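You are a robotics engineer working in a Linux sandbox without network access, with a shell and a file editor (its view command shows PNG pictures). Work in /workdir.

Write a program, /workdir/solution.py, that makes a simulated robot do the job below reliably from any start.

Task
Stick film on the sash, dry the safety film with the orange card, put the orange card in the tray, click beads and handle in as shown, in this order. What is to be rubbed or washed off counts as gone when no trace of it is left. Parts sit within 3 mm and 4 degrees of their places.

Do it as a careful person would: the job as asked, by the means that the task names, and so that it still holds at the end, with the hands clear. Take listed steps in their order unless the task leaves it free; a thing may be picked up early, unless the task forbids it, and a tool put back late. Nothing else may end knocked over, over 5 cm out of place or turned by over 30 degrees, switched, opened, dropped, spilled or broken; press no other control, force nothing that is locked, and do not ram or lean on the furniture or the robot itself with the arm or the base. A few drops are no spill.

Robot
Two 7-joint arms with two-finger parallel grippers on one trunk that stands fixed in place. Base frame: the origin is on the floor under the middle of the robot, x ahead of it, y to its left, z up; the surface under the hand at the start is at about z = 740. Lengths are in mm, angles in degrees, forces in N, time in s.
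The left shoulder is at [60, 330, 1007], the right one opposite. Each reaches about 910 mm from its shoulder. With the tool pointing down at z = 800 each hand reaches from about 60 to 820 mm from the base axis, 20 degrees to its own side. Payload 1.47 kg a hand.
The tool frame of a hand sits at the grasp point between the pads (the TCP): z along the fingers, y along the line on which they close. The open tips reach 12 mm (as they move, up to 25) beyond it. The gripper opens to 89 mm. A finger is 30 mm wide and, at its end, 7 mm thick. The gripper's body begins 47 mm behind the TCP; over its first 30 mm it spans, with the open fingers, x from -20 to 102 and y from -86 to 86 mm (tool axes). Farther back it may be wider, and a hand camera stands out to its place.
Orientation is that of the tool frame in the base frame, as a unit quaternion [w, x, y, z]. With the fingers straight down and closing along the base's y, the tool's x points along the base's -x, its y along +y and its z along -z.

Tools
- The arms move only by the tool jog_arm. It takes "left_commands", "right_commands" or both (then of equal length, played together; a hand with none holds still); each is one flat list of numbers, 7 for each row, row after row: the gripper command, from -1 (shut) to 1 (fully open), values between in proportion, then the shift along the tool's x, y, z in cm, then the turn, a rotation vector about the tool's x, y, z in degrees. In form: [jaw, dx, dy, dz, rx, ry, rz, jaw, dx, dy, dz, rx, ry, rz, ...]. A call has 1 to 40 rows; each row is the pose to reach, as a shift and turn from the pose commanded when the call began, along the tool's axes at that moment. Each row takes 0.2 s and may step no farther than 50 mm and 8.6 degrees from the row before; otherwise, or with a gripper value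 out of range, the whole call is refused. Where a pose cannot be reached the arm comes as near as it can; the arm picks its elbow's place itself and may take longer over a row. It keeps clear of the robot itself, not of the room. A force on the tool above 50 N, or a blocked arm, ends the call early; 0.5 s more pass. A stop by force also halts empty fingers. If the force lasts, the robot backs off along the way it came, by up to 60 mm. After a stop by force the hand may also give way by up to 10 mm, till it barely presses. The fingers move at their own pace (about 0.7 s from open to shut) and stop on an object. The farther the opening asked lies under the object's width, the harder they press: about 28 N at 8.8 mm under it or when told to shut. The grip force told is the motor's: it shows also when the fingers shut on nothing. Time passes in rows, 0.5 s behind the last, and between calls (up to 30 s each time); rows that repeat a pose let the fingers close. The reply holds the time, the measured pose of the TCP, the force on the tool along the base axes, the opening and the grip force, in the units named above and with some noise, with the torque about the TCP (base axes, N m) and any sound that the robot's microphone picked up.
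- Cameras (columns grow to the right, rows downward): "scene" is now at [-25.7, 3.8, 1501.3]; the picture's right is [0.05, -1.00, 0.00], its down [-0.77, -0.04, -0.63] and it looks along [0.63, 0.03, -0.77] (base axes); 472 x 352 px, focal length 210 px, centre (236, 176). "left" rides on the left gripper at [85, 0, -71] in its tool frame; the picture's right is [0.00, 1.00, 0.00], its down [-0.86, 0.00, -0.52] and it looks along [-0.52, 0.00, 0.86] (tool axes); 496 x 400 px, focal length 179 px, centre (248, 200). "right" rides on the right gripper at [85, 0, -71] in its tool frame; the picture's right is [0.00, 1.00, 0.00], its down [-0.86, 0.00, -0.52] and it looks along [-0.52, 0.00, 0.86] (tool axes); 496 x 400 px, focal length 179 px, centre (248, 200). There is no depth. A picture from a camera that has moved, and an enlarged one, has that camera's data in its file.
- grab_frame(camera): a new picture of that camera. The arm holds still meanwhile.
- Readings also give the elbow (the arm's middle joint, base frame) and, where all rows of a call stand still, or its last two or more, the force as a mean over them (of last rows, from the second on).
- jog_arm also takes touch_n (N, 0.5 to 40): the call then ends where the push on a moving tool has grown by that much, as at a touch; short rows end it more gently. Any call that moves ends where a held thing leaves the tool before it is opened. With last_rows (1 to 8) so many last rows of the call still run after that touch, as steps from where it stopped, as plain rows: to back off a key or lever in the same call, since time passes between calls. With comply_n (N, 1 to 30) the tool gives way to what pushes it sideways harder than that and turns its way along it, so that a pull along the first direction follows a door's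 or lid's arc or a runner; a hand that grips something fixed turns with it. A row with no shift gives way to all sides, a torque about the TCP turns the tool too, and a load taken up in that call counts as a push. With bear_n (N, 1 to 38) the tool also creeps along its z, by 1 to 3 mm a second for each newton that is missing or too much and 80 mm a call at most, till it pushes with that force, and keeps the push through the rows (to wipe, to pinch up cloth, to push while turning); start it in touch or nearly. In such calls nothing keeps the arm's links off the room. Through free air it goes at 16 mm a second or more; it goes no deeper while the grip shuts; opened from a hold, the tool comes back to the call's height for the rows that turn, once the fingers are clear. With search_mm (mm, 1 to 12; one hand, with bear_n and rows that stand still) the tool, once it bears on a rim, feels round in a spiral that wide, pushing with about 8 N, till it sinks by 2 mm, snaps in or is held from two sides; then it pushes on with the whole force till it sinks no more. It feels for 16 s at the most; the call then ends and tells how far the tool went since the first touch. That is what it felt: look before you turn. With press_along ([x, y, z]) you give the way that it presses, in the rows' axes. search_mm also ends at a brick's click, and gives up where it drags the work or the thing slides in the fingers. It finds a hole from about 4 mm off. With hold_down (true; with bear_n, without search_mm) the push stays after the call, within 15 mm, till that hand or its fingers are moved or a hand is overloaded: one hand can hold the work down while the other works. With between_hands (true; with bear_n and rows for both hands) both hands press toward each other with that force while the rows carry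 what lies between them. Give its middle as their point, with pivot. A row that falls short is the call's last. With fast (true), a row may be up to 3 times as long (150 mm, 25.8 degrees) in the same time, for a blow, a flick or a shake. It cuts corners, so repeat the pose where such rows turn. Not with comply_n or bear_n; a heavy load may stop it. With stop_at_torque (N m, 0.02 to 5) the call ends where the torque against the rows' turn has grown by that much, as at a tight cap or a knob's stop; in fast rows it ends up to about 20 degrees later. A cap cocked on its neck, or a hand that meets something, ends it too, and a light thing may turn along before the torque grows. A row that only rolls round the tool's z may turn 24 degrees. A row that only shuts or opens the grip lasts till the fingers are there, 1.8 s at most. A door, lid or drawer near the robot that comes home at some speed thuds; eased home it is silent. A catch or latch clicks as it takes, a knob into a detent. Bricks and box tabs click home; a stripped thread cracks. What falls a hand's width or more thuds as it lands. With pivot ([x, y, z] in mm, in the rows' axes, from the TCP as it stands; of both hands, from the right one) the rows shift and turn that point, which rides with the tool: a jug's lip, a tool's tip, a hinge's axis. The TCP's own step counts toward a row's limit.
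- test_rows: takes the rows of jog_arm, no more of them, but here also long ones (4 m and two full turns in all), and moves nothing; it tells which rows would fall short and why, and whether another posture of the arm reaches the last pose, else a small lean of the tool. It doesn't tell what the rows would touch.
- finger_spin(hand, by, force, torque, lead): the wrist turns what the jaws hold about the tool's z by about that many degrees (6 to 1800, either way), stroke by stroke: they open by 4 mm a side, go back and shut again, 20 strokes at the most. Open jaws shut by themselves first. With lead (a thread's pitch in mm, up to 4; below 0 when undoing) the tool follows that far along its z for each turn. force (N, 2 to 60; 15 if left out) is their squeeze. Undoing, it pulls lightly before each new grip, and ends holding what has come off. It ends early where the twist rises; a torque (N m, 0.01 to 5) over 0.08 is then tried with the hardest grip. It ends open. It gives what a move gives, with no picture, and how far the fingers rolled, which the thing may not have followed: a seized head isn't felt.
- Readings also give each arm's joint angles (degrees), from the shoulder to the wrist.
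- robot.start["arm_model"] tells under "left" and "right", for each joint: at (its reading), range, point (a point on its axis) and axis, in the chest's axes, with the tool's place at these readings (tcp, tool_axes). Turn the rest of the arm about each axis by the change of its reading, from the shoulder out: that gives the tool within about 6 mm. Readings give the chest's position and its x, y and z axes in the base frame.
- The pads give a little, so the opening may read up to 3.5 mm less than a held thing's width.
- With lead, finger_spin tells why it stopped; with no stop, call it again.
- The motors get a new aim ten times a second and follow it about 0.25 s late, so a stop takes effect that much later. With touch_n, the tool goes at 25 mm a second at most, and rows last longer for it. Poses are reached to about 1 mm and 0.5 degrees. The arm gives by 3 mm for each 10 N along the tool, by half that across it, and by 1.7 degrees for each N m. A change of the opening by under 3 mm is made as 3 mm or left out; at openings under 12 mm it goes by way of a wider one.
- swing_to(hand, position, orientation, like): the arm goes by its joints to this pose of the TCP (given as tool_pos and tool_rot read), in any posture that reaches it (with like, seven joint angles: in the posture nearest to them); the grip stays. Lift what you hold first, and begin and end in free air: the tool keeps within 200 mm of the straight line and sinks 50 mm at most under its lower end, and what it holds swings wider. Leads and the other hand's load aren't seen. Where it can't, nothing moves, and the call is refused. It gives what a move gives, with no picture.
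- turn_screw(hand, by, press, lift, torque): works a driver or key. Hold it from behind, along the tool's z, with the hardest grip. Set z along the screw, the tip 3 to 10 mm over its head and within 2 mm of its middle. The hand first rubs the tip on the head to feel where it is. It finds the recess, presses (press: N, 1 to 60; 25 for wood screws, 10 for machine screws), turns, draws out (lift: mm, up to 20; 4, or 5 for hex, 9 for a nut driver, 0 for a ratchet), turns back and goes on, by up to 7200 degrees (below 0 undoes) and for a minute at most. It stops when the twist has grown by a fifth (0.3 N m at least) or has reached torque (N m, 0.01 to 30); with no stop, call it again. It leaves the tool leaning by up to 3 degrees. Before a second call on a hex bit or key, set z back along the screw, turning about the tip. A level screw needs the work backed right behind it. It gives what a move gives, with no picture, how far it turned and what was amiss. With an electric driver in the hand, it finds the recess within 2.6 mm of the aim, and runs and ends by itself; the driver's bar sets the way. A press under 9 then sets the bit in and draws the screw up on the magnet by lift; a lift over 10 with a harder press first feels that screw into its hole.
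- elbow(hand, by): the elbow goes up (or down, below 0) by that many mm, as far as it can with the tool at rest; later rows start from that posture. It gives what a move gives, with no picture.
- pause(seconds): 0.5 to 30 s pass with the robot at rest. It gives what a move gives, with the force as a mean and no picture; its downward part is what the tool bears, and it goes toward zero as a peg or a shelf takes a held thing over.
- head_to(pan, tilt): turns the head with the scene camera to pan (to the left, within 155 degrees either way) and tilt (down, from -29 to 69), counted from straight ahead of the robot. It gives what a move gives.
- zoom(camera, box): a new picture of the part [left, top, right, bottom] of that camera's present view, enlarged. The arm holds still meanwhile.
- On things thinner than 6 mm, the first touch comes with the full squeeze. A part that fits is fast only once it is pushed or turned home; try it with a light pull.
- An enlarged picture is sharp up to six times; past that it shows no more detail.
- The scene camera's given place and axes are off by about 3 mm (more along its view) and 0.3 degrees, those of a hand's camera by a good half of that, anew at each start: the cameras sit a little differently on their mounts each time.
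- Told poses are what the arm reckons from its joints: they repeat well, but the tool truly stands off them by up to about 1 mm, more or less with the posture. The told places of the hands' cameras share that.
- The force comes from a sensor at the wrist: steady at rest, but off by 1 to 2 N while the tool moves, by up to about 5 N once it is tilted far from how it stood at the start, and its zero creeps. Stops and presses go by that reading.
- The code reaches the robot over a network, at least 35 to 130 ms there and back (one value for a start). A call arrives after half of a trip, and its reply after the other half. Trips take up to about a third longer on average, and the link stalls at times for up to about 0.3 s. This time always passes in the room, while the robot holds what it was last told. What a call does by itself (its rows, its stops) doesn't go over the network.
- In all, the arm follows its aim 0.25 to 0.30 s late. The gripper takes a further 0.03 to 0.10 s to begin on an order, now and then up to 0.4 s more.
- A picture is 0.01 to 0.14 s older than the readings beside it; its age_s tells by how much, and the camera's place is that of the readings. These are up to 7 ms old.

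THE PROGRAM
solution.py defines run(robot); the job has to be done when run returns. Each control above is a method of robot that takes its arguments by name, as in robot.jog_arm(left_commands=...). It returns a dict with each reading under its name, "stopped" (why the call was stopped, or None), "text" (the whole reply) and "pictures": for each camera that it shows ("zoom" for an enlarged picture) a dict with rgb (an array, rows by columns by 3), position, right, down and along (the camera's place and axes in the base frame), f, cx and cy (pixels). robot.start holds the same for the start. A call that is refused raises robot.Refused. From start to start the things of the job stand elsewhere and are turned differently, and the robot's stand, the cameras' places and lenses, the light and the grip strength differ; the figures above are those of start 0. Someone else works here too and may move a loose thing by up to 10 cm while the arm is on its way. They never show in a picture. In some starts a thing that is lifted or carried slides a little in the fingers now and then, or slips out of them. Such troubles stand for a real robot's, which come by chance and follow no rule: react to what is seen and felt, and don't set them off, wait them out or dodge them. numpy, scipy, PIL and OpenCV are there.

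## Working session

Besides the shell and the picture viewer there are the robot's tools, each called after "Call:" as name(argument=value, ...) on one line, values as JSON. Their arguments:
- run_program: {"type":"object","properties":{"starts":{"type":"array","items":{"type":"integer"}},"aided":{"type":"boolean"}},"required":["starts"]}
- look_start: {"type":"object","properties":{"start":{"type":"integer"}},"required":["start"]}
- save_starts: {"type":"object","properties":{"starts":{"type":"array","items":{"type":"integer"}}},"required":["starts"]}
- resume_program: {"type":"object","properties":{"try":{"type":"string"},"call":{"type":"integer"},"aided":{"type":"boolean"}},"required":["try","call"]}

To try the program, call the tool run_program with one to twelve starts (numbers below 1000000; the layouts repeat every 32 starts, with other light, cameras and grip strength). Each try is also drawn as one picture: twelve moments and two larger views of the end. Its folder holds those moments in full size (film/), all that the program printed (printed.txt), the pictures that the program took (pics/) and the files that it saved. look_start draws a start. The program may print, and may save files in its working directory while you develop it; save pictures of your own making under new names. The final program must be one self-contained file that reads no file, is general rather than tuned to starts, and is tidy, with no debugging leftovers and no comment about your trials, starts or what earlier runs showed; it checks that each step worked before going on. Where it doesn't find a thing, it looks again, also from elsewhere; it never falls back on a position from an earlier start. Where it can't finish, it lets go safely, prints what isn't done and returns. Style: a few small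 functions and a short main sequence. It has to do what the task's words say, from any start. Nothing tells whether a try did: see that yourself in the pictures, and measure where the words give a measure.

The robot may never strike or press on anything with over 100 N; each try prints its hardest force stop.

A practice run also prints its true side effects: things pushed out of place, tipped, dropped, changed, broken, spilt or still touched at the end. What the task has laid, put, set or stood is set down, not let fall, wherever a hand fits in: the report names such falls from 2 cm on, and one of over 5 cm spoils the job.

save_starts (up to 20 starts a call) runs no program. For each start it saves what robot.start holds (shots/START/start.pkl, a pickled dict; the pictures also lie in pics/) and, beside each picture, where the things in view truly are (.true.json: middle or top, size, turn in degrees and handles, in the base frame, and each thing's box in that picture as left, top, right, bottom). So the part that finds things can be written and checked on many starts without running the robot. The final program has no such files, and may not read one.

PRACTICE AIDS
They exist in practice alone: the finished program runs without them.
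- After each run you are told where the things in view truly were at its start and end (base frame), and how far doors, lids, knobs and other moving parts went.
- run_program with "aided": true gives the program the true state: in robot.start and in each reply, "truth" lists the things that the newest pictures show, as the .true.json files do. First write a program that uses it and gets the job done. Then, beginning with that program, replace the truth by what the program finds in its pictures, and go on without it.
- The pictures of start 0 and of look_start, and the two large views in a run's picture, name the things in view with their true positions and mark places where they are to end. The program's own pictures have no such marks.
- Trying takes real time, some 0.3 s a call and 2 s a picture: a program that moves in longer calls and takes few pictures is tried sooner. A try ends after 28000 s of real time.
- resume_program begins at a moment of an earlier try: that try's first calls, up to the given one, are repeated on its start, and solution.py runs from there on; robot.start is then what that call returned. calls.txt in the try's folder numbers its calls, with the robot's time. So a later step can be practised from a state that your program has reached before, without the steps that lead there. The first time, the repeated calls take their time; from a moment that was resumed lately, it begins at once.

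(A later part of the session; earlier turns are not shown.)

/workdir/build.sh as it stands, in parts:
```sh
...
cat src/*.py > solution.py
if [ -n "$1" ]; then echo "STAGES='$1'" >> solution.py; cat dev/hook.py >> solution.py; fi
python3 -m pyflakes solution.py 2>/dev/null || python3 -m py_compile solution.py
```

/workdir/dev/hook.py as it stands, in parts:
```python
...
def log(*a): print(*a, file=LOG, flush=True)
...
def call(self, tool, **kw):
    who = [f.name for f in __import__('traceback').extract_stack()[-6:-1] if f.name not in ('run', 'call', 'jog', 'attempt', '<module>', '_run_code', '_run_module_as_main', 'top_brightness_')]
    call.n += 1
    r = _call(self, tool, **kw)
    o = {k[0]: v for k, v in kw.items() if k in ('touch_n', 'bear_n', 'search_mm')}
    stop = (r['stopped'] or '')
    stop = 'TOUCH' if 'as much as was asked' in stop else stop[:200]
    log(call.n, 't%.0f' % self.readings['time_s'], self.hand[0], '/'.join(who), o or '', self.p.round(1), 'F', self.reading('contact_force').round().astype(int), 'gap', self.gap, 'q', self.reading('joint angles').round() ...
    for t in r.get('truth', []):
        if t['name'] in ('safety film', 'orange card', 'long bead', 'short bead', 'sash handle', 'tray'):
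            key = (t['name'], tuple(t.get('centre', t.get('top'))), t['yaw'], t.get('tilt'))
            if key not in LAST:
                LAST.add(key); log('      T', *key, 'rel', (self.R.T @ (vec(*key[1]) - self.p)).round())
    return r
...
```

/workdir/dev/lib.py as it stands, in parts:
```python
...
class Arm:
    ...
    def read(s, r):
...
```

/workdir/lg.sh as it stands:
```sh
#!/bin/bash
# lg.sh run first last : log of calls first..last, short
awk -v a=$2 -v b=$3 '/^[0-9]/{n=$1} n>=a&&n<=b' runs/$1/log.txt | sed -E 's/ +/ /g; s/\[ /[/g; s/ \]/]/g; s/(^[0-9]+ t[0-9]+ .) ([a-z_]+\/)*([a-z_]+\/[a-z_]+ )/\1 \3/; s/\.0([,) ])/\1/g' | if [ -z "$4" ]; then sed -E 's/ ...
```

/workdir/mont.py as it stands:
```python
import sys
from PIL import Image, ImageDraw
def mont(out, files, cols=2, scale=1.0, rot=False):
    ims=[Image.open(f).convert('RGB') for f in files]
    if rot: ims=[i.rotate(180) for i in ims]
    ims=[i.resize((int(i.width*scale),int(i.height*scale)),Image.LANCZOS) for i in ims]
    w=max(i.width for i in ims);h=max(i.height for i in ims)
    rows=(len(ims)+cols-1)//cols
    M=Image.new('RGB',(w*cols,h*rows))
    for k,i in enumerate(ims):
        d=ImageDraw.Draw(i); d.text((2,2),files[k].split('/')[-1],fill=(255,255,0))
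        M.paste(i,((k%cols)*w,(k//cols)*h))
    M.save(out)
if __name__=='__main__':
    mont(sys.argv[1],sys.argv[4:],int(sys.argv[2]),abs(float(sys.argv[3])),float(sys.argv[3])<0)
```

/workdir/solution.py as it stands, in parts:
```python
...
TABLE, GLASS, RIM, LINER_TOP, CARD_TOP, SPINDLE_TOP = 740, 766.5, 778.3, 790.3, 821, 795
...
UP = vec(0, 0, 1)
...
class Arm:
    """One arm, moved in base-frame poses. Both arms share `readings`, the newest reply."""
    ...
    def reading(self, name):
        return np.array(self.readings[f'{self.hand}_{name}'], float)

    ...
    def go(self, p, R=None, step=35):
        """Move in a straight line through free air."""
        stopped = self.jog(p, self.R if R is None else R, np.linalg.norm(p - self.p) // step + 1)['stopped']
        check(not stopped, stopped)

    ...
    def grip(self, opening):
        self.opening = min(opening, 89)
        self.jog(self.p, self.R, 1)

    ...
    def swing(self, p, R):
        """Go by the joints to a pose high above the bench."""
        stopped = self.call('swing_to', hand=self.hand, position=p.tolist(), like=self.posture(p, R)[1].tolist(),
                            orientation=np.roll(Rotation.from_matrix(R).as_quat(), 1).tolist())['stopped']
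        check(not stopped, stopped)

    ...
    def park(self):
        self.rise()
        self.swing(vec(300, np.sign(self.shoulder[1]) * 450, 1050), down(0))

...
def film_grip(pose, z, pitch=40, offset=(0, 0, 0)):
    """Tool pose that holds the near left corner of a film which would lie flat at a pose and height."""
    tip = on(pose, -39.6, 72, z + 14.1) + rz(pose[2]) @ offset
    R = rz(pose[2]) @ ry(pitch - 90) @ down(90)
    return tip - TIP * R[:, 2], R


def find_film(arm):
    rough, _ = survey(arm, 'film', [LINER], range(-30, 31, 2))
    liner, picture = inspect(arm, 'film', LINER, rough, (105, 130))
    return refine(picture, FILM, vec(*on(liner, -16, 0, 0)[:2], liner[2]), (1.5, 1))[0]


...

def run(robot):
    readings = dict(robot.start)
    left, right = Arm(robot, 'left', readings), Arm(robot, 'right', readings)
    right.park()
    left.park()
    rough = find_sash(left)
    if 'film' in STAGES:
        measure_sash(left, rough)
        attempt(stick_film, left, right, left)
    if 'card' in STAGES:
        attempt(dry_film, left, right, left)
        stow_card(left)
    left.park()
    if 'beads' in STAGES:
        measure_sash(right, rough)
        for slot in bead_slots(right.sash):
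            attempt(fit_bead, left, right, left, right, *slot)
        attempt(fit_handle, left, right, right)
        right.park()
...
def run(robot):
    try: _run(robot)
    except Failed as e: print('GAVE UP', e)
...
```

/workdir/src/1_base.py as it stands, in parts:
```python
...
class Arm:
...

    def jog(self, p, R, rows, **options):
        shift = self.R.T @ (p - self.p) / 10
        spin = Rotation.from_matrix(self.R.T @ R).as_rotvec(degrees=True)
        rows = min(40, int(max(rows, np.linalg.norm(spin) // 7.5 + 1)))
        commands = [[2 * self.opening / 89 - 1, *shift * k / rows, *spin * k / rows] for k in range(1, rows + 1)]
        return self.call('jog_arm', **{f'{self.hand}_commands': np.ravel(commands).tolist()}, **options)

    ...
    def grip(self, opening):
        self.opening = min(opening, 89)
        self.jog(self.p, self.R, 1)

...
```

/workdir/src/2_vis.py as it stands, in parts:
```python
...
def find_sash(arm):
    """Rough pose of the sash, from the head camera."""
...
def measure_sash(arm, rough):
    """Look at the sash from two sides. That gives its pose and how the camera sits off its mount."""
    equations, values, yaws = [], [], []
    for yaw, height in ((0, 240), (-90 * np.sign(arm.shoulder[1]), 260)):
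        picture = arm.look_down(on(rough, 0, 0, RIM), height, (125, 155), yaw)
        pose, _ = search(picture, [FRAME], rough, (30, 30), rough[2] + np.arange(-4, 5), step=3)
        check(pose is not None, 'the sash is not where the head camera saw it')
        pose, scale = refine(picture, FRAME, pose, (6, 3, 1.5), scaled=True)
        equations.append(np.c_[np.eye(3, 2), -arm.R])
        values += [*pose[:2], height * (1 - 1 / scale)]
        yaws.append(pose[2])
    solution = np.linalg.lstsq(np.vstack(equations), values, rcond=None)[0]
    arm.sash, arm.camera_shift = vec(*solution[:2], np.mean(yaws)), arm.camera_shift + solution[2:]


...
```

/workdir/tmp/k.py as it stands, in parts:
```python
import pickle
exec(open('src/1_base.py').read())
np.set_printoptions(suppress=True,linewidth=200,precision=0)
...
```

```bash
cd /workdir; for n in 006 007 008 009 010 011 012 013; do echo "=== $n"; python3 - <<E
s=open('runs/${n}_start0/solution.py').read(); print(s[s.index('def run('):][:1300])
E
done | cut -c1-190 | head -150
```

```text
=== 006
def run(robot):
    L,Rr=Arm(robot,'left'),Arm(robot,'right')
    R=pinchR(35)
    edge=V(576,220,790.3)
    def shot(): zoom_at(Rr,V(630,220,810),120)
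    tip=edge+V(14,0,0)
    L.go(tcp(tip,R),R,gap=36,step=10); L.say(); shot()
    L.go(gap=12); L.say(); shot()
    L.go(gap=0); L.say(); shot()
    for dz,dx in ((10,0),(25,3),(45,10),(70,20),(100,20)):
        L.go(tcp(tip+V(dx,0,dz),R),R,step=5); L.say(); shot(); 
    robot.grab_frame(camera='right')

=== 007
def run(robot):
    L,Rr=Arm(robot,'left'),Arm(robot,'right')
    L.go(V(500,220,900),gap=89); zoom_at(L,V(620,210,790),110)
    L.go(V(520,220,830)); zoom_at(L,V(600,210,780),90)
    L.go(V(520,220,930))
    sw(L,V(590,210,900),rz(180)@DOWN); L.say()
    zoom_at(L,V(644,210,790),125)

=== 008
def run(robot):
    L,Rr=Arm(robot,'left'),Arm(robot,'right')
    R=pinchR(35)
    edge=V(576,215,790.3); H=V(621.3,215,790.3)
    def shot(): zoom_at(Rr,V(630,220,810),120)
    L.go(tcp(edge+V(14,0,2),R),R,gap=36,step=10); L.say()
    def at(a,r): 
        R=pinchR(a); return tcp(H-R[:,2]*r,R),R
    L.go(*at(35,29),gap=14,step=5); L.say(); shot()
    L.go(*at(35,29),gap=0); L.say(); shot()
    for a in (45,55,65,75):
        L.go(*at(a,29),turn=3); L.say(a)
    shot()
    for r in (31,33,35,37,39,42,45,50,60):
        L.go(*at(75,r)); L.say(r)
        if r in (35,42,60): shot()

=== 009
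def run(robot):
    L,Rr=Arm(robot,'left'),Arm(robot,'right')
    R=pinchR(35)
    y=135
    edge=V(576,y,790.3); H=V(621.3,y,790.3)
    def shot(): robot.zoom(camera='scene',box=[160,125,240,185]); zoom_at(Rr,V(630,200,810),130)
    L.go(L.p+V(0,0,70)); L.go(V(550,y,880)); L.go(V(550,y,826),gap=30)
    L.go(tcp(edge+V(14,0,4),R),R,gap=30,step=10); L.say()
    def at(a,r): 
        R=pinchR(a); return tcp(H-R[:,2]*r,R),R
    L.go(*at(35,22),gap=14,step=5); L.say(); 
    L.go(*at(35,22),gap=0); L.say(); shot()
    p,R=at(35,22)
    for dz in (2,4,6,9,12,16,20,25):
        L.go(p+V(0,-dz*dz/130,dz),R); L.say(dz)
        if dz in (12,25): shot()

=== 010
def run(robot):
    L,Rr=Arm(robot,'left'),Arm(robot,'right')
    sw(Rr,V(560,-60,860),rx(35)@rz(-90)@rz(180)@DOWN); Rr.say()
    A=40; R=pinchR(A)
    y=280
    edge=V(576,y,790.3); H=V(621.3,y,790.3)
    def shot(P=V(630,210,830)): robot.zoom(camera='scene',box=[160,115,250,182]); zoom_at(Rr,P,150); robot.grab_frame(camera='left')
    sw(L,V(520,y,900),R); L.say()
    L.go(V(550,y,826),gap=30)
    L.go(tcp(edge+V(14,0,4),R),R,gap=30,step=10); L.say()
    def at(a,r): 
        R=pinchR(a); return tcp(H-R[:,2]*r,R),R
    L.go(*at(A,22),gap=14,step=5); L.say(); 
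    L.go(*at(A,22),gap=0); L.say(); 
    p,R=at(A,22)
    for dz in (5,10,15,25):
        L.go(p+V(0,dz*dz/130,dz),R,step=2.5); L.say(dz)
    shot()
    L.go(p+V(5,5,60),R,step=5); L.say(); shot()
    L.go(p+V(5,5,130),R,step=10); L.say(); shot(V(630,210,880))

=== 011
def run(robot):
    L,Rr=Arm(robot,'left'),Arm(robot,'right')
    sw(Rr,V(600,-330,880),rx(35)@rz(-90)@rz(180)@DOWN); Rr.say()
    A=40; R=pinchR(A)
    H=V(621.3-54,280-310,766.5)
    def shot(P=V(590,-100,790)): 
        r=robot.zoom(camera='scene',box=[225,140,310,204]); zoom_at(Rr,P,150)
        print([t for t in r['truth'] if 'film' in t['name']])
    p=tcp(H-R[:,2]*22,R)
    L.go(p+V(30,-40,190),R,step=15); L.say()
    for d in ((30,-40,130),(30,-40,90),(25,-30,60),(15,-15,30),(5,-5,10),(0,0,0)):
        L.go(p+V(*d),R,step=5); L.say(d); shot()

=== 012
def run(robot):
    L,Rr=Arm(robot,'left'),Arm(robot,'right')
    sw(Rr,V(660,-300,900),rx(30)@rz(-90)@rz(180)@DOWN); Rr.say()
    A=40; R=pinchR(A)
    y=282
    H=V(621.3,y,790.3)
    def shot(P=V(590,-100,800)): 
        r=robot.zoom(camera='right',box=[100,60,396,298]); robot.grab_frame(camera='left')
        print([t for t in r['truth'] if 'film' in t['name']])
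    p=tcp(H-R[:,2]*22,R); s=p-V(2,0,20)
    sw(L,s-R[:,2]*50+V(0,0,60),R); L.say()
    L.go(s-R[:,2]*35,R,gap=36)
    L.go(s,R,step=10); L.say()
    L.go(p,R,step=5); L.say()
    L.go(p,R,gap=0); L.say()
    for dz in (5,10,15,25):
        L.go(p+V(0,-dz*dz/130,dz),R,step=2.5); L.say(dz)
    L.go(p+V(0,-50,110),R,step=8); L.say()
    R2=pinchR(15)
    p=p+V(-54,-310,-23.8)
    tip=p+R[:,2]*24
    L.go(tcp(V(610,200,990),R2),R2,step=15); L.say()
    L.go(tcp(tip+V(10,-110,200),R2),R2,step=15); L.say(); shot()
    for a,pit in ((65,15),(50,15),(35,20),(20,28),(8,36),(0,40)):
        R2=pinchR(pit); a=np.radians(a)
        L.go(tcp(tip+V(10*np.sin(a),-170*(1-np.cos(a))-12*np.sin(a),170*np.sin(a)),R2),R2,step=8); L.say(); shot()

=== 013
def run(robot):
    L,Rr=Arm(robot,'left'),Arm(robot,'right')
    A=40; R=pinchR(A)
    H=V(621.3-54,282-310,766.5)
    def shot(P=V(590,-100,800)): 
        r=robot.zoom(camera='right',box=[130,90,330,251])
        print([t for t in r['truth'] if 'film' in t['name']])
    for dz in (12,7,4):
        p=tcp(H+V(0,0,dz)-R[:,2]*22,R)
        L.go(p,R,step=3); L.say(dz); shot()
    L.go(p,R,gap=12); L.say('open'); shot()
    for d in (10,20,30,50):
        L.go(p-R[:,2]*d,R,step=3); L.say(d); shot()
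    L.go(p+V(-60,100,130),R); shot()
    Rr.go(V(590,-100,900),rz(180)@DOWN); zoom_at(Rr,V(590,-100,770),120)
```

```bash
cd /workdir; ./lg.sh 029_start9 42 50 | grep "T safety"; ls runs/029_start9/pics runs/029_start13/pics runs/012_start0/pics | grep png | tr '\n' ' '; python3 mont.py tmp/m.png 3 0.8 $(ls runs/012_start0/pics/*zoom.png | head -6) $(ls runs/029_start9/pics/*zoom.png | sed -n 5p) $(ls runs/029_start13/pics/*zoom.png | tail -3| head -1) $(ls runs/029_start13/pics/*zoom.png | tail -1)
```

```text
000_left.png 000_right.png 000_scene.png 019_zoom.png 020_left.png 022_zoom.png 023_left.png 025_zoom.png 026_left.png 029_zoom.png 030_left.png 032_zoom.png 033_left.png 035_zoom.png 036_left.png 039_zoom.png 040_left.png 000_left.png 000_right.png 000_scene.png 005_scene.png 009_zoom.png 012_zoom.png 016_zoom.png 019_zoom.png 063_zoom.png 067_zoom.png 070_zoom.png 096_zoom.png 100_zoom.png 103_zoom.png 107_zoom.png 120_zoom.png 126_zoom.png 130_zoom.png 000_left.png 000_right.png 000_scene.png 005_scene.png 008_zoom.png 012_zoom.png 015_zoom.png 019_zoom.png 059_zoom.png 063_zoom.png 083_zoom.png 086_zoom.png 
```

View /workdir/tmp/m.png

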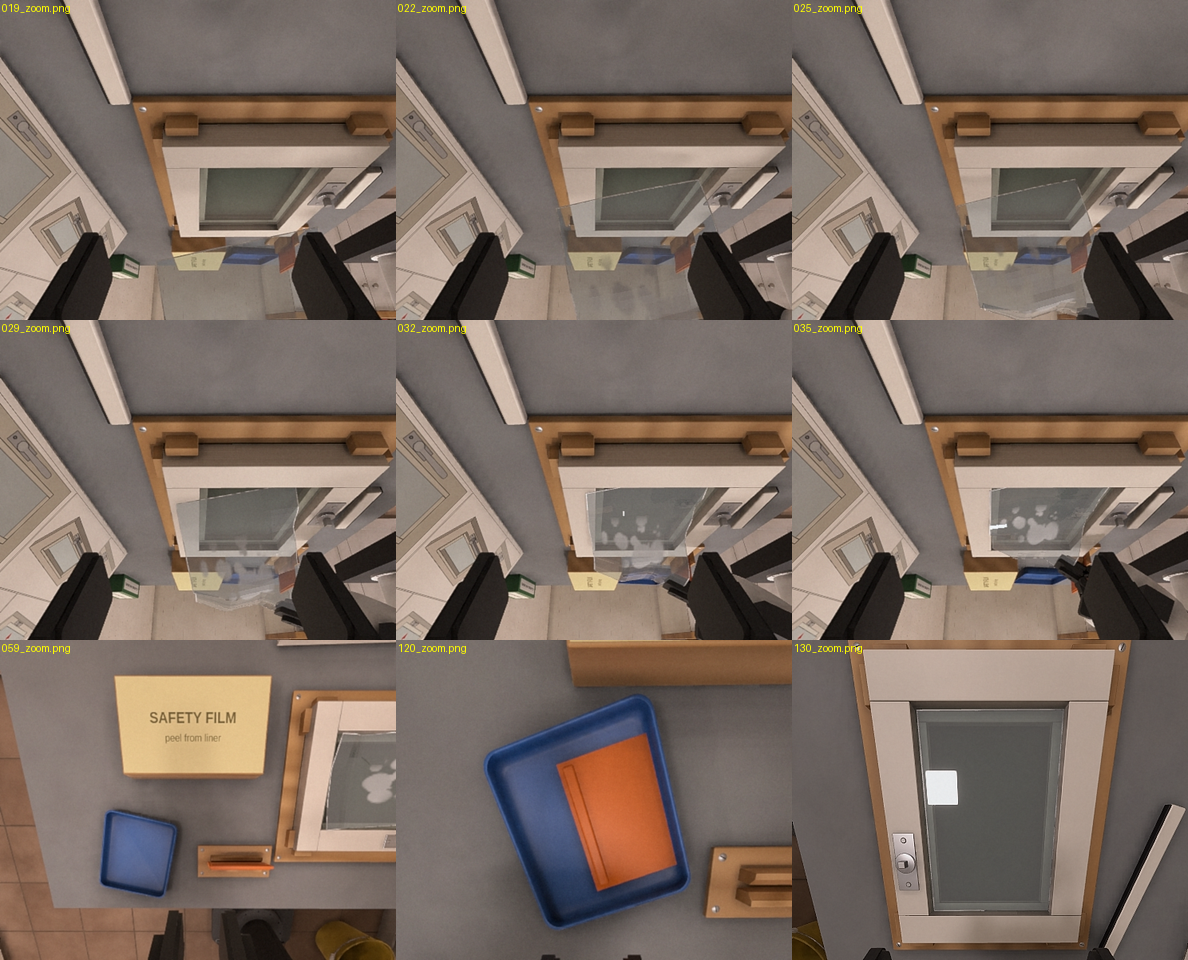

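```bash
cd /workdir; sed -i 's/(-90 \* np.sign(arm.shoulder\[1\]), 260)/(-90 * np.sign(arm.shoulder[1]), 290)/' src/2_vis.py
python3 - <<'E'
s=open('dev/hook.py').read()
s=s.replace("t['yaw'], t.get('tilt'))","t['yaw'], t.get('tilt'), tuple(t.get('foot_top_z', ())))")
open('dev/hook.py','w').write(s)
E
cat > exp.sh <<'E'
#!/bin/bash
cd /workdir; cat src/[1-4]*.py dev/expbase.py - dev/hook.py > solution.py; python3 -m py_compile solution.py
E
chmod +x exp.sh
cat > dev/expbase.py <<'E'

def arms(robot):
    readings = dict(robot.start)
    return Arm(robot, 'left', readings), Arm(robot, 'right', readings)
def truth(arm, name):
    return [t for t in arm.readings.get('truth', []) if t['name'] == name]
def begin(robot):
    left, right = arms(robot)
    right.park(); left.park()
    measure_sash(left, find_sash(left))
    return left, right
E
./exp.sh <<'E'
def run(robot):
    arm, right = begin(robot)
    film0 = find_film(arm)
    rng = np.random.default_rng(1)
    p, R = film_grip(film0, LINER_TOP, offset=(-2, 0, -20))
    arm.grip(36)
    arm.swing(p - 50 * R[:, 2] + 80 * UP, R)
    arm.go(p - 35 * R[:, 2], R)
    arm.go(p, R, step=10)
    out=[]
    for k in range(40):
        d = rng.uniform(-1.5, 1.5, 3)
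        arm.go(*film_grip(film0, LINER_TOP, offset=d), step=5)
        arm.grip(0)
        t = truth(arm, 'safety film')[0]
        log('      PINCH', d.round(1), arm.gap, arm.reading('contact_force'), t['centre'], t['foot_top_z'])
        out.append(arm.gap)
        if t['centre'][2] < 780: break
        arm.grip(36)
    print(out)
E
```

```text
(no output)
```

Call:
run_program(starts=[0,9], aided=true)

```text
start 0: the program ran to its end; ended at 161 s after 140 calls; force stops 1, the hardest at 66 N; side effects: none; picture: runs/030_start0/film.png
truly, at the start (base frame, mm): safety film middle [644.0, 210.0, 790.0], turned -90.0 degrees; orange card middle [463.0, 135.0, 785.0], turned -90.0 degrees; tray top [512.0, 312.0, 744.0], turned -102.0 degrees; long bead middle [778.0, -457.0, 745.0], turned -91.0 degrees; short bead middle [423.0, -88.0, 745.0], turned -173.0 degrees; long bead middle [735.0, -358.0, 745.0], turned -88.0 degrees; short bead middle [438.0, -338.0, 745.0], turned 168.0 degrees; sash handle middle [617.0, -383.0, 749.0], turned 42.0 degrees; small sash middle [590.0, -100.0, 773.0], turned -90.0 degrees
truly, at the end (base frame, mm): safety film middle [676.0, 198.0, 793.0], turned -97.0 degrees; orange card middle [463.0, 135.0, 785.0], turned -90.0 degrees; tray top [512.0, 312.0, 744.0], turned -102.0 degrees; long bead middle [778.0, -457.0, 745.0], turned -91.0 degrees; short bead middle [423.0, -88.0, 745.0], turned -173.0 degrees; long bead middle [735.0, -358.0, 745.0], turned -88.0 degrees; short bead middle [438.0, -338.0, 745.0], turned 168.0 degrees; sash handle middle [617.0, -383.0, 749.0], turned 42.0 degrees; drip tray middle [512.0, 312.0, 751.0], turned -102.0 degrees; glazing packer box middle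 [910.0, 390.0, 766.0], turned -81.0 degrees; small sash middle [590.0, -100.0, 773.0], turned -90.0 degrees; frame primer tub middle [1010.0, 200.0, 785.0], turned -78.0 degrees; panel pin box middle [1020.0, 380.0, 766.0], turned -87.0 degrees
[0.4, 0.4, 0.4, 0.4, 0.4, 0.4, 0.4, 0.4, 0.4, 0.4, 0.4, 0.4, 21.6, 0.0, 0.0, 0.0, 0.0, 0.0, 0.0, 0.0, 0.0, 0.0, 0.0, 0.0, 0.0, 0.0, 0.0, 0.0, 0.0, 0.0, 0.0, 0.0, 0.0, 0.0, 0.0, 0.0, 0.0, 0.0, 0.0, 0.0]

start 9: the program ran to its end; ended at 163 s after 140 calls; force stops 0; side effects: sash film is still touched; picture: runs/030_start9/film.png
truly, at the start (base frame, mm): safety film middle [694.0, 310.0, 790.0], turned -90.0 degrees; orange card middle [513.0, 235.0, 785.0], turned -90.0 degrees; tray top [521.0, 414.0, 744.0], turned -102.0 degrees; long bead middle [560.0, -447.0, 745.0], turned -78.0 degrees; short bead middle [799.0, -334.0, 745.0], turned -170.0 degrees; long bead middle [674.0, -205.0, 745.0], turned -175.0 degrees; short bead middle [705.0, -311.0, 745.0], turned -143.0 degrees; sash handle middle [479.0, -224.0, 749.0], turned -102.0 degrees; drip tray middle [521.0, 414.0, 751.0], turned -102.0 degrees; small sash middle [640.0, 0.0, 773.0], turned -90.0 degrees
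truly, at the end (base frame, mm): safety film middle [694.0, 310.0, 796.0], turned -90.0 degrees; orange card middle [513.0, 235.0, 785.0], turned -90.0 degrees; tray top [521.0, 414.0, 744.0], turned -102.0 degrees; long bead middle [560.0, -447.0, 745.0], turned -78.0 degrees; short bead middle [799.0, -334.0, 745.0], turned -170.0 degrees; long bead middle [674.0, -205.0, 745.0], turned -175.0 degrees; short bead middle [705.0, -311.0, 745.0], turned -143.0 degrees; sash handle middle [479.0, -224.0, 749.0], turned -102.0 degrees; drip tray middle [521.0, 414.0, 751.0], turned -102.0 degrees; glazing packer box middle [960.0, 490.0, 766.0], turned -81.0 degrees; small sash middle [640.0, 0.0, 773.0], turned -90.0 degrees; frame primer tub middle [1060.0, 300.0, 785.0], turned -78.0 degrees; panel pin box middle [1070.0, 480.0, 766.0], turned -87.0 degrees
[0.4, 0.4, 0.4, 0.4, 0.4, 0.4, 0.4, 0.4, 0.4, 0.4, 0.4, 0.4, 0.4, 0.4, 0.4, 0.4, 0.4, 0.4, 0.4, 0.4, 0.4, 0.4, 0.4, 0.4, 0.4, 0.4, 0.4, 0.4, 0.4, 0.4, 0.4, 0.4, 0.4, 0.4, 0.4, 0.4, 0.4, 0.4, 0.4, 0.4]
```

```bash
cd /workdir; grep PINCH runs/030_start0/log.txt | head -15 | tr -s ' '; ./lg.sh 030_start0 54 62;  grep PINCH runs/030_start9/log.txt | tr -s ' ' | cut -d']' -f1,2 | sed 's/PINCH//' | paste - - - | head -14
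```

```text
 PINCH [ 0. 1.4 -1.1] 0.4 [ 0.2 -0.2 2.3] [644.0, 210.0, 805.0] [790.0, 819.0]
 PINCH [ 1.3 -0.6 -0.2] 0.4 [-2.7 -2.7 2.5] [644.0, 210.0, 805.0] [790.0, 820.0]
 PINCH [ 1. -0.3 0.1] 0.4 [ 0.1 -1.2 1.8] [644.0, 210.0, 805.0] [790.0, 821.0]
 PINCH [-1.4 0.8 0.1] 0.4 [-0.2 0.8 3.9] [644.0, 210.0, 805.0] [790.0, 820.0]
 PINCH [-0.5 0.9 -0.6] 0.4 [ 0.9 -0.1 2.1] [644.0, 210.0, 805.0] [790.0, 820.0]
 PINCH [-0.1 -1.1 -0.3] 0.4 [-1.6 -1.8 2.4] [644.0, 210.0, 805.0] [790.0, 820.0]
 PINCH [-0.9 -0.7 0.8] 0.4 [-0.3 1. 1.9] [644.0, 210.0, 805.0] [790.0, 820.0]
 PINCH [-0.7 -0. 1.4] 0.4 [-1.9 0.3 1.6] [644.0, 210.0, 805.0] [790.0, 820.0]
 PINCH [1.4 0.7 0.1] 0.4 [-0.7 1.3 1.7] [644.0, 210.0, 805.0] [790.0, 820.0]
 PINCH [-0.7 -1. 1.4] 0.4 [-1.4 -1.9 1.5] [644.0, 210.0, 805.0] [790.0, 820.0]
 PINCH [ 0. -1.2 0.4] 0.4 [ 0. -0.4 1.7] [644.0, 210.0, 805.0] [790.0, 820.0]
 PINCH [0.8 0.3 1.3] 0.4 [-1.8 0.7 2. ] [644.0, 210.0, 805.0] [790.0, 820.0]
 PINCH [-1.4 0.1 -0.1] 21.6 [-0.1 -0.1 1.8] [655.0, 206.0, 798.0] [789.0, 807.0]
 PINCH [-1.3 0.4 1.1] 0.0 [0.1 0.1 1.5] [660.0, 204.0, 796.0] [787.0, 805.0]
 PINCH [ 0.3 -0.7 1. ] 0.0 [-0.1 0.1 1.7] [660.0, 204.0, 796.0] [787.0, 805.0]
54 t67 l go [586.4 283.1 820.4] F [0 -1 4] gap 36 
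55 t68 l grip [585.6 283.4 820.3] F [-2 1 2] gap 0.4 
 PINCH [0.8 0.3 1.3] 0.4 [-1.8 0.7 2.] [644, 210, 805.0] [790, 820.0]
56 t69 l grip [586.8 283.8 820.2] F [0 0 2] gap 36 
57 t70 l go [584.7 283.7 820.3] F [0 2 2] gap 35.5 
58 t71 l grip [578.3 281.1 821.] F [0 0 2] gap 21.6 stopped in row 1 (left hand): the force on the tool passed its limit at 66 N (the readings are from after the stop); the commanded pose is now the m
 T safety film (655, 206, 798) -88 13 (789, 807) rel [-75. 32. 74.]
 PINCH [-1.4 0.1 -0.1] 21.6 [-0.1 -0.1 1.8] [655, 206, 798.0] [789, 807.0]
59 t72 l grip [578. 281.5 820.6] F [0 0 2] gap 35.5 
 T safety film (655, 206, 796) -88 13 (787, 805) rel [-75. 31. 75.]
60 t73 l go [584.9 283.9 820.4] F [0 0 2] gap 35.5 
 T safety film (657, 206, 797) -90 14 (788, 805) rel [-78. 29. 70.]
61 t74 l grip [584.8 283.8 820.5] F [0 0 2] gap 0 
 T safety film (660, 204, 796) -92 14 (787, 805) rel [-79. 30. 74.]
 PINCH [-1.3 0.4 1.1] 0 [0.1 0.1 1.5] [660, 204, 796.0] [787, 805.0]
62 t75 l grip [584.8 283.8 820.5] F [0 0 2] gap 36 
 T safety film (659, 204, 796) -92 14 (787, 805) rel [-79. 29. 73.]
  [ 0. 1.4 -1.1] 0.4 [ 2.2 -0.1 1.6	  [ 1.3 -0.6 -0.2] 0.4 [ 0. -1.3 0.7	  [ 1. -0.3 0.1] 0.4 [ 0.5 -0.1 0.5
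  [-1.4 0.8 0.1] 0.4 [ 3.1 -0.2 2.6	  [-0.5 0.9 -0.6] 0.4 [1.7 0.2 1. 	  [-0.1 -1.1 -0.3] 0.4 [2.7 0. 0.9
  [-0.9 -0.7 0.8] 0.4 [ 0.3 -0.4 0.2	  [-0.7 -0. 1.4] 0.4 [-0.1 0. -0.1	  [1.4 0.7 0.1] 0.4 [0. 0. 0.
  [-0.7 -1. 1.4] 0.4 [0.7 0.1 0.5	  [ 0. -1.2 0.4] 0.4 [-0.9 -0.6 1. 	  [0.8 0.3 1.3] 0.4 [-1.4 0. 0.3
  [-1.4 0.1 -0.1] 0.4 [2.1 0.3 2.1	  [-1.3 0.4 1.1] 0.4 [1.5 0.1 1.7	  [ 0.3 -0.7 1. ] 0.4 [-0.1 -0.2 0.3
  [0. 0. 0.8] 0.4 [1.1 0. 0.8	  [-1.1 1. 0.5] 0.4 [ 0.9 -0.2 1.7	  [ 0.9 -0.9 0.9] 0.4 [0.3 0. 0.3
  [-0.9 -1.3 1.1] 0.4 [ 0.3 -0.1 0.5	  [ 1.1 1.1 -0.1] 0.4 [ 0.2 -0.3 0.9	  [-0.7 -1.5 0.4] 0.4 [1.8 0.1 1.4
  [ 0.7 1. -0.7] 0.4 [1. 0. 0.	  [-0.9 0.4 0.9] 0.4 [-0.1 0. 0.6	  [ 1.4 -1. -0.1] 0.4 [ 0. -0.1 -0.2
  [ 1.2 -0.2 0.3] 0.4 [-0.1 -0.1 0.4	  [-1.4 0.5 1.3] 0.4 [-0.9 -0.7 1.3	  [1. 1.2 0.5] 0.4 [-0.6 -0.1 0.3
  [-0.8 0.8 -0.9] 0.4 [ 2. -1.8 2.4	  [ 1. -1.3 1. ] 0.4 [-0.9 -0.5 0.3	  [-1. -0.4 -0.5] 0.4 [ 3.4 -0.2 1.7
  [ 0.6 -1. -0.3] 0.4 [0.5 0. 0.3	  [-1.5 -0.7 -0.2] 0.4 [ 0.9 -0.9 2.6	  [-1.2 0.4 -0.4] 0.4 [ 0.9 -0.6 2.4
  [ 0.7 0.5 -0.2] 0.4 [2.4 0.2 2.1	  [1.1 0.4 0.9] 0.4 [-0.3 -0.1 0.7	  [-0.5 0.1 -0.9] 0.4 [1.7 0.6 1.5
  [ 1.5 -0.8 -0.7] 0.4 [-0.6 0. 0.4	  [-1.3 -0.7 0.8] 0.4 [2.6 0.3 1.4	  [ 0.6 -1.1 -0.4] 0.4 [ 1. -0.3 1.2
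  [-0.2 0.5 -0.1] 0.4 [0.4 0.2 1.6		
```

```bash
cd /workdir; python3 - <<'E'
def sub(f,a,b):
    s=open(f).read(); assert a in s,(f,a); open(f,'w').write(s.replace(a,b))
sub('src/1_base.py','''    def jog(self, p, R, rows, **options):''','''    def jog(self, p, R, rows, opening=None, **options):''')
sub('src/1_base.py','''        commands = [[2 * self.opening / 89 - 1, *shift * k / rows, *spin * k / rows] for k in range(1, rows + 1)]
''','''        before, self.opening = self.opening, self.opening if opening is None else min(opening, 89)
        commands = [[2 * (before + (self.opening - before) * t) / 89 - 1, *shift * t, *spin * t]
                    for t in np.arange(1, rows + 1) / rows]
''')
sub('src/1_base.py','''        self.opening = min(opening, 89)
        self.jog(self.p, self.R, 1)''','''        self.jog(self.p, self.R, 1, opening)''')
E
./exp.sh <<'E'
def run(robot):
    arm, right = begin(robot)
    film0 = find_film(arm)
    rng = np.random.default_rng(int(film0[0]*1000))
    p, R = film_grip(film0, LINER_TOP, offset=(3, 0, -21))
    arm.grip(40)
    arm.swing(p - 50 * R[:, 2] + 80 * UP, R)
    arm.go(p - 35 * R[:, 2], R)
    out=[]
    for k in range(80):
        d = rng.uniform(-1.2, 1.2, 3)
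        g = lambda *o: film_grip(film0, LINER_TOP, offset=d + o)
        arm.jog(*g(5, 0, -21), 5)
        arm.jog(*g(5, 0, 0), 5)
        r = arm.jog(*g(1, 0, 0), 7, opening=12)
        arm.jog(*g(0, 0, 0), 1, opening=0)
        if arm.gap > 3: arm.grip(0)
        t = truth(arm, 'safety film')[0]
        log('      PINCH', d.round(1), arm.gap, arm.reading('contact_force'), t['centre'], t['foot_top_z'])
        out.append(arm.gap)
        if not 0.2 < arm.gap < 1: break
        arm.grip(40)
    print(len(out), out[-1])
E
```

```text
(no output)
```

Call:
run_program(starts=[0,9,2,13], aided=true)

```text
start 0: the program ran to its end; ended at 201 s after 128 calls; force stops 1, the hardest at 87 N; side effects: none; picture: runs/031_start0/film.png
truly, at the start (base frame, mm): safety film middle [644.0, 210.0, 790.0], turned -90.0 degrees; orange card middle [463.0, 135.0, 785.0], turned -90.0 degrees; tray top [512.0, 312.0, 744.0], turned -102.0 degrees; long bead middle [778.0, -457.0, 745.0], turned -91.0 degrees; short bead middle [423.0, -88.0, 745.0], turned -173.0 degrees; long bead middle [735.0, -358.0, 745.0], turned -88.0 degrees; short bead middle [438.0, -338.0, 745.0], turned 168.0 degrees; sash handle middle [617.0, -383.0, 749.0], turned 42.0 degrees; small sash middle [590.0, -100.0, 773.0], turned -90.0 degrees
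truly, at the end (base frame, mm): safety film middle [601.0, 191.0, 775.0], turned -133.0 degrees; orange card middle [463.0, 135.0, 785.0], turned -90.0 degrees; tray top [511.0, 312.0, 744.0], turned -102.0 degrees; long bead middle [778.0, -457.0, 745.0], turned -91.0 degrees; short bead middle [423.0, -88.0, 745.0], turned -173.0 degrees; long bead middle [735.0, -358.0, 745.0], turned -88.0 degrees; short bead middle [438.0, -338.0, 745.0], turned 168.0 degrees; sash handle middle [617.0, -383.0, 749.0], turned 42.0 degrees; drip tray middle [511.0, 312.0, 751.0], turned -102.0 degrees; glazing packer box middle [910.0, 390.0, 766.0], turned -81.0 degrees; small sash middle [590.0, -100.0, 773.0], turned -90.0 degrees; frame primer tub middle [1010.0, 200.0, 785.0], turned -78.0 degrees; panel pin box middle [1020.0, 380.0, 766.0], turned -87.0 degrees
22 0.0

start 9: the program ran to its end; ended at 677 s after 419 calls; force stops 0; side effects: sash film is still touched; picture: runs/031_start9/film.png
truly, at the start (base frame, mm): safety film middle [694.0, 310.0, 790.0], turned -90.0 degrees; orange card middle [513.0, 235.0, 785.0], turned -90.0 degrees; tray top [521.0, 414.0, 744.0], turned -102.0 degrees; long bead middle [560.0, -447.0, 745.0], turned -78.0 degrees; short bead middle [799.0, -334.0, 745.0], turned -170.0 degrees; long bead middle [674.0, -205.0, 745.0], turned -175.0 degrees; short bead middle [705.0, -311.0, 745.0], turned -143.0 degrees; sash handle middle [479.0, -224.0, 749.0], turned -102.0 degrees; drip tray middle [521.0, 414.0, 751.0], turned -102.0 degrees; small sash middle [640.0, 0.0, 773.0], turned -90.0 degrees
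truly, at the end (base frame, mm): safety film middle [694.0, 310.0, 795.0], turned -90.0 degrees; orange card middle [513.0, 235.0, 785.0], turned -90.0 degrees; tray top [521.0, 414.0, 744.0], turned -102.0 degrees; long bead middle [560.0, -447.0, 745.0], turned -78.0 degrees; short bead middle [799.0, -334.0, 745.0], turned -170.0 degrees; long bead middle [674.0, -205.0, 745.0], turned -175.0 degrees; short bead middle [705.0, -311.0, 745.0], turned -143.0 degrees; sash handle middle [479.0, -224.0, 749.0], turned -102.0 degrees; drip tray middle [521.0, 414.0, 751.0], turned -102.0 degrees; glazing packer box middle [960.0, 490.0, 766.0], turned -81.0 degrees; small sash middle [640.0, 0.0, 773.0], turned -90.0 degrees; frame primer tub middle [1060.0, 300.0, 785.0], turned -78.0 degrees; panel pin box middle [1070.0, 480.0, 766.0], turned -87.0 degrees
80 0.4

start 2: the program ran to its end; ended at 672 s after 419 calls; force stops 0; side effects: sash film is still touched; picture: runs/031_start2/film.png
truly, at the start (base frame, mm): safety film middle [644.0, 310.0, 790.0], turned -90.0 degrees; orange card middle [463.0, 235.0, 785.0], turned -90.0 degrees; tray top [513.0, 432.0, 744.0], turned -101.0 degrees; long bead middle [665.0, -368.0, 745.0], turned -114.0 degrees; short bead middle [452.0, -220.0, 745.0], turned 71.0 degrees; long bead middle [767.0, -136.0, 745.0], turned -106.0 degrees; short bead middle [428.0, -57.0, 745.0], turned -170.0 degrees; sash handle middle [483.0, -343.0, 749.0], turned -128.0 degrees; small sash middle [590.0, 0.0, 773.0], turned -90.0 degrees; drip tray middle [513.0, 432.0, 751.0], turned -101.0 degrees
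truly, at the end (base frame, mm): safety film middle [644.0, 310.0, 797.0], turned -90.0 degrees; orange card middle [463.0, 235.0, 785.0], turned -90.0 degrees; tray top [513.0, 432.0, 744.0], turned -101.0 degrees; long bead middle [665.0, -368.0, 745.0], turned -114.0 degrees; short bead middle [452.0, -220.0, 745.0], turned 71.0 degrees; long bead middle [767.0, -136.0, 745.0], turned -106.0 degrees; short bead middle [428.0, -57.0, 745.0], turned -170.0 degrees; sash handle middle [483.0, -343.0, 749.0], turned -128.0 degrees; drip tray middle [513.0, 432.0, 751.0], turned -101.0 degrees; glazing packer box middle [910.0, 490.0, 766.0], turned -81.0 degrees; small sash middle [590.0, 0.0, 773.0], turned -90.0 degrees; frame primer tub middle [1010.0, 300.0, 785.0], turned -78.0 degrees; panel pin box middle [1020.0, 480.0, 766.0], turned -87.0 degrees
80 0.5

start 13: the program ran to its end; ended at 400 s after 238 calls; force stops 1, the hardest at 50 N; side effects: sash film is still touched; picture: runs/031_start13/film.png
truly, at the start (base frame, mm): safety film middle [694.0, 160.0, 790.0], turned -90.0 degrees; orange card middle [513.0, 85.0, 785.0], turned -90.0 degrees; tray top [557.0, 251.0, 744.0], turned -72.0 degrees; long bead middle [723.0, -474.0, 750.0], turned -93.0 degrees; short bead middle [579.0, -467.0, 745.0], turned 177.0 degrees; long bead middle [821.0, -228.0, 745.0], turned 75.0 degrees; short bead middle [491.0, -496.0, 745.0], turned 106.0 degrees; sash handle middle [647.0, -413.0, 749.0], turned -119.0 degrees; drip tray middle [557.0, 251.0, 751.0], turned -72.0 degrees
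truly, at the end (base frame, mm): safety film middle [657.0, 141.0, 779.0], turned -133.0 degrees; orange card middle [513.0, 85.0, 785.0], turned -90.0 degrees; tray top [561.0, 252.0, 744.0], turned -72.0 degrees; long bead middle [723.0, -474.0, 750.0], turned -93.0 degrees; short bead middle [579.0, -467.0, 745.0], turned 177.0 degrees; long bead middle [821.0, -228.0, 745.0], turned 75.0 degrees; short bead middle [491.0, -496.0, 745.0], turned 106.0 degrees; sash handle middle [647.0, -413.0, 749.0], turned -119.0 degrees; drip tray middle [561.0, 252.0, 751.0], turned -72.0 degrees; glazing packer box middle [960.0, 340.0, 766.0], turned -81.0 degrees; small sash middle [640.0, -150.0, 773.0], turned -90.0 degrees; frame primer tub middle [1060.0, 150.0, 785.0], turned -78.0 degrees; panel pin box middle [1070.0, 330.0, 766.0], turned -87.0 degrees
44 3.0
```

```bash
cd /workdir; ./lg.sh 031_start0 118 128; echo; ./lg.sh 031_start13 228 238
```

```text
118 t185 l [585.9 284.2 822.2] F [1 0 4] gap 0.4 
 T safety film (631, 182, 794) -100 14 (762, 825) rel [-102. 6. 53.]
 PINCH [0.5 1.1 0.9] 0.4 [0.9 0. 4.4] [631, 182, 794.0] [762, 825.0]
119 t186 l grip [585.2 284. 820.6] F [1 0 2] gap 40 
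 T safety film (612, 177, 774) -109 23 (741, 807) rel [-107. -19. 51.]
120 t188 l [590.6 282.1 800.8] F [0 0 2] gap 40 
 T safety film (612, 173, 776) -113 23 (740, 811) rel [-109. -5. 32.]
121 t190 l [590.7 282.2 820.8] F [1 0 1] gap 40 
 T safety film (611, 173, 773) -112 23 (740, 806) rel [-109. -24. 46.]
122 t192 l [586.5 282.8 820.8] F [0 0 1] gap 11.5 
 T safety film (605, 173, 778) -115 25 (740, 816) rel [-110. -21. 42.]
123 t194 l [586.4 281.5 822.7] F [1 0 4] gap 0.4 
 T safety film (606, 175, 789) -118 13 (750, 828) rel [-107. -13. 36.]
 PINCH [-0. -0.7 1.2] 0.4 [1.1 -0.4 4.3] [606, 175, 789.0] [750, 828.0]
124 t195 l grip [585.9 281.8 820.9] F [0 0 2] gap 40 
 T safety film (601, 176, 780) -120 15 (741, 820) rel [-106. -22. 37.]
125 t196 l [590.6 282.6 798.3] F [0 0 2] gap 40 
 T safety film (600, 191, 774) -131 30 (740, 809) rel [-92. -13. 22.]
126 t198 l [590.4 283.3 819.7] F [0 0 2] gap 40 
 T safety film (600, 191, 775) -132 30 (740, 809) rel [-92. -28. 36.]
127 t200 l [586.9 282.7 819.7] F [0 0 1] gap 11.5 
 T safety film (601, 191, 775) -133 30 (740, 810) rel [-92. -25. 40.]
128 t201 l [584.8 282.8 819.3] F [1 0 2] gap 0 
 PINCH [-0.1 0. -0.3] 0 [0.6 0.1 1.7] [601, 191, 775.0] [740, 810.0]

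228 t384 l [636.4 231.4 822.6] F [-2 1 3] gap 0.4 
 T safety film (685, 148, 794) -99 12 (763, 825) rel [-83. 9. 56.]
 PINCH [-0.7 -1. -0.6] 0.4 [-2.1 1. 2.9] [685, 148, 794.0] [763, 825.0]
229 t385 l grip [635.3 232.5 819.5] F [-3 2 0] gap 40 
 T safety film (672, 146, 779) -105 20 (750, 809) rel [-86. -7. 54.]
230 t387 l [641.5 231.8 798.6] F [-3 2 0] gap 40 
 T safety film (669, 141, 775) -114 21 (744, 805) rel [-91. -1. 36.]
231 t389 l [642. 231.4 819.3] F [-3 2 0] gap 40 
232 t391 l [637.4 231.2 819.5] F [-3 2 0] gap 11.8 
 T safety film (667, 140, 776) -118 22 (740, 813) rel [-91. -15. 51.]
233 t392 l [639.3 230.7 827.] F [-1 1 7] gap 0.7 
 T safety film (679, 142, 793) -109 16 (762, 825) rel [-89. -2. 52.]
 PINCH [0.8 -0.9 -0.4] 0.7 [-1. 1.3 7.3] [679, 142, 793.0] [762, 825.0]
234 t394 l grip [639.2 230.7 826.7] F [-3 2 0] gap 40 
 T safety film (659, 140, 777) -119 24 (740, 814) rel [-91. -26. 46.]
235 t395 l [637. 233.7 792.5] F [-4 1 3] gap 40 
 T safety film (648, 139, 777) -122 30 (740, 815) rel [-95. -4. 19.]
 T tray (561, 251, 744) -72 None () rel [17. -87. -24.]
236 t397 l [641.3 234.3 817.1] F [-3 1 0] gap 40 
 T safety film (648, 139, 777) -123 30 (740, 814) rel [-95. -26. 31.]
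 T tray (561, 252, 744) -72 None () rel [18. -108. -14.]
237 t399 l [637.1 233.2 818.7] F [-3 2 0] gap 11.5 
 T safety film (651, 139, 776) -128 30 (740, 812) rel [-94. -24. 38.]
238 t400 l [638.7 232.8 824.1] F [-2 2 5] gap 3 
 T safety film (657, 141, 779) -133 15 (740, 817) rel [-92. -24. 42.]
 PINCH [0.8 0.8 -0.9] 3 [-1.5 2.1 5.] [657, 141, 779.0] [740, 817.0]
```

```bash
cd /workdir; for r in 031_start0 031_start13; do n=$(grep "passed its limit" runs/$r/log.txt | head -1 | cut -d' ' -f1); ./lg.sh $r $((n-7)) $((n+2)) | cut -c1-130; echo; grep "T safety" runs/$r/log.txt | head -30 | cut -c20-100 | sed 's/\.0//g' | awk '{printf "%s%s%s%s%s | ", $2,$3,$4,$7,$8}'; echo; done
```

```text
105 t165 l [589.9 282.8 798.] F [0 0 2] gap 40 
 T safety film (644, 210, 791) -90 0 (789, 792) rel [-73. 30. 46.]
106 t167 l [590. 281.4 818.1] F [0 0 2] gap 40 
107 t169 l [586.2 282. 819.7] F [1 0 2] gap 11.5 
108 t170 l [586. 282. 818.6] F [4 1 2] gap 0.4 
 T safety film (644, 210, 804) -90 0 (790, 819) rel [-72. 25. 54.]
 PINCH [-0.5 -0.8 -1.] 0.4 [3.7 1. 1.7] [644, 210, 804.0] [790, 819.0]
109 t171 l grip [584.8 282.2 818.3] F [1 0 1] gap 40 
110 t173 l [590.8 284.7 800.3] F [1 0 2] gap 40 
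111 t174 l [590.8 283.6 820.9] F [1 2 1] gap 40 
112 t175 l [590.3 286.5 821.] F [1 0 1] gap 31.6 stopped in row 2 (left hand): the force on the tool passed its limit at 87 N (the
 T safety film (649, 190, 804) -92 13 (788, 820) rel [-96. 26. 56.]
113 t177 l [587.6 284.1 824.5] F [1 1 7] gap 0.4 
 T safety film (643, 185, 806) -94 14 (789, 823) rel [-100. 20. 54.]
 PINCH [0.1 1. 1.2] 0.4 [1.3 1.2 6.8] [643, 185, 806.0] [789, 823.0]
114 t178 l grip [587.4 284. 824.9] F [0 0 2] gap 40 
 T safety film (635, 181, 787) -99 12 (765, 808) rel [-104. -0. 60.]

210,790)-90791)rel | 210,798)-90806)rel | 210,803)-90816)rel | 210,805)-90821)rel | 210,797)-90804)rel | 210,797)-90805)rel | 210,805)-90820)rel | 210,796)-90803)rel | 210,790)-90791)rel | 210,797)-90803)rel | 210,796)-90802)rel | 210,803)-90817)rel | 210,791)-90792)rel | 210,802)-90815)rel | 210,795)-90801)rel | 210,795)-90800)rel | 210,791)-90791)rel | 210,791)-90792)rel | 210,804)-90819)rel | 190,804)-92820)rel | 185,806)-94823)rel | 181,787)-99808)rel | 181,784)-99805)rel | 182,785)-99807)rel | 182,791)-101819)rel | 182,794)-100825)rel | 177,774)-109807)rel | 173,776)-113811)rel | 173,773)-112806)rel | 173,778)-115816)rel | 
175 t294 l [640.4 233.3 799.5] F [-3 2 0] gap 40 
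 T safety film (694, 160, 791) -90 0 (790, 791) rel [-73. 28. 47.]
176 t296 l [640.5 234.2 819.5] F [-3 2 0] gap 40 
177 t298 l [636.5 233.7 819.8] F [-3 2 0] gap 12.6 
178 t299 l [635.7 234.2 819.4] F [-3 4 0] gap 0.4 
 PINCH [-0. 1.1 0.2] 0.4 [-2.7 3.5 -0.1] [694, 160, 805.0] [790, 820.0]
179 t301 l grip [635.6 232.7 821.4] F [-3 1 2] gap 40 
180 t302 l [640. 234.8 798.4] F [-3 2 0] gap 40 
181 t304 l [641.5 234.3 820.5] F [-2 4 0] gap 40 
182 t305 l [636.9 233.2 821.8] F [-3 2 0] gap 31.8 stopped in row 4 (left hand): the force on the tool passed its limit at 50 N (t
 T safety film (695, 159, 800) -89 14 (790, 810) rel [-74. 22. 58.]
183 t307 l [636.7 234. 820.5] F [-3 2 0] gap 0.4 
 T safety film (693, 157, 805) -90 17 (790, 821) rel [-77. 25. 53.]
 PINCH [0.3 1.2 0.5] 0.4 [-2.9 1.6 0.1] [693, 157, 805.0] [790, 821.0]
184 t308 l grip [636.7 234. 820.4] F [-3 2 0] gap 40 
 T safety film (693, 158, 797) -89 13 (786, 809) rel [-76. 18. 58.]

160,790)-90791)rel | 160,797)-90805)rel | 160,802)-90815)rel | 160,805)-90820)rel | 160,795)-90801)rel | 160,790)-90791)rel | 160,798)-90805)rel | 160,803)-90816)rel | 160,805)-90821)rel | 160,796)-90803)rel | 160,805)-90819)rel | 160,795)-90800)rel | 160,798)-90806)rel | 160,803)-90817)rel | 160,797)-90804)rel | 160,796)-90802)rel | 160,804)-90817)rel | 160,806)-90822)rel | 160,802)-90814)rel | 160,797)-90803)rel | 160,791)-90792)rel | 160,803)-90815)rel | 160,806)-90821)rel | 160,796)-90801)rel | 160,791)-90792)rel | 160,791)-90791)rel | 159,800)-89810)rel | 157,805)-90821)rel | 158,797)-89809)rel | 156,794)-88805)rel | 
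```

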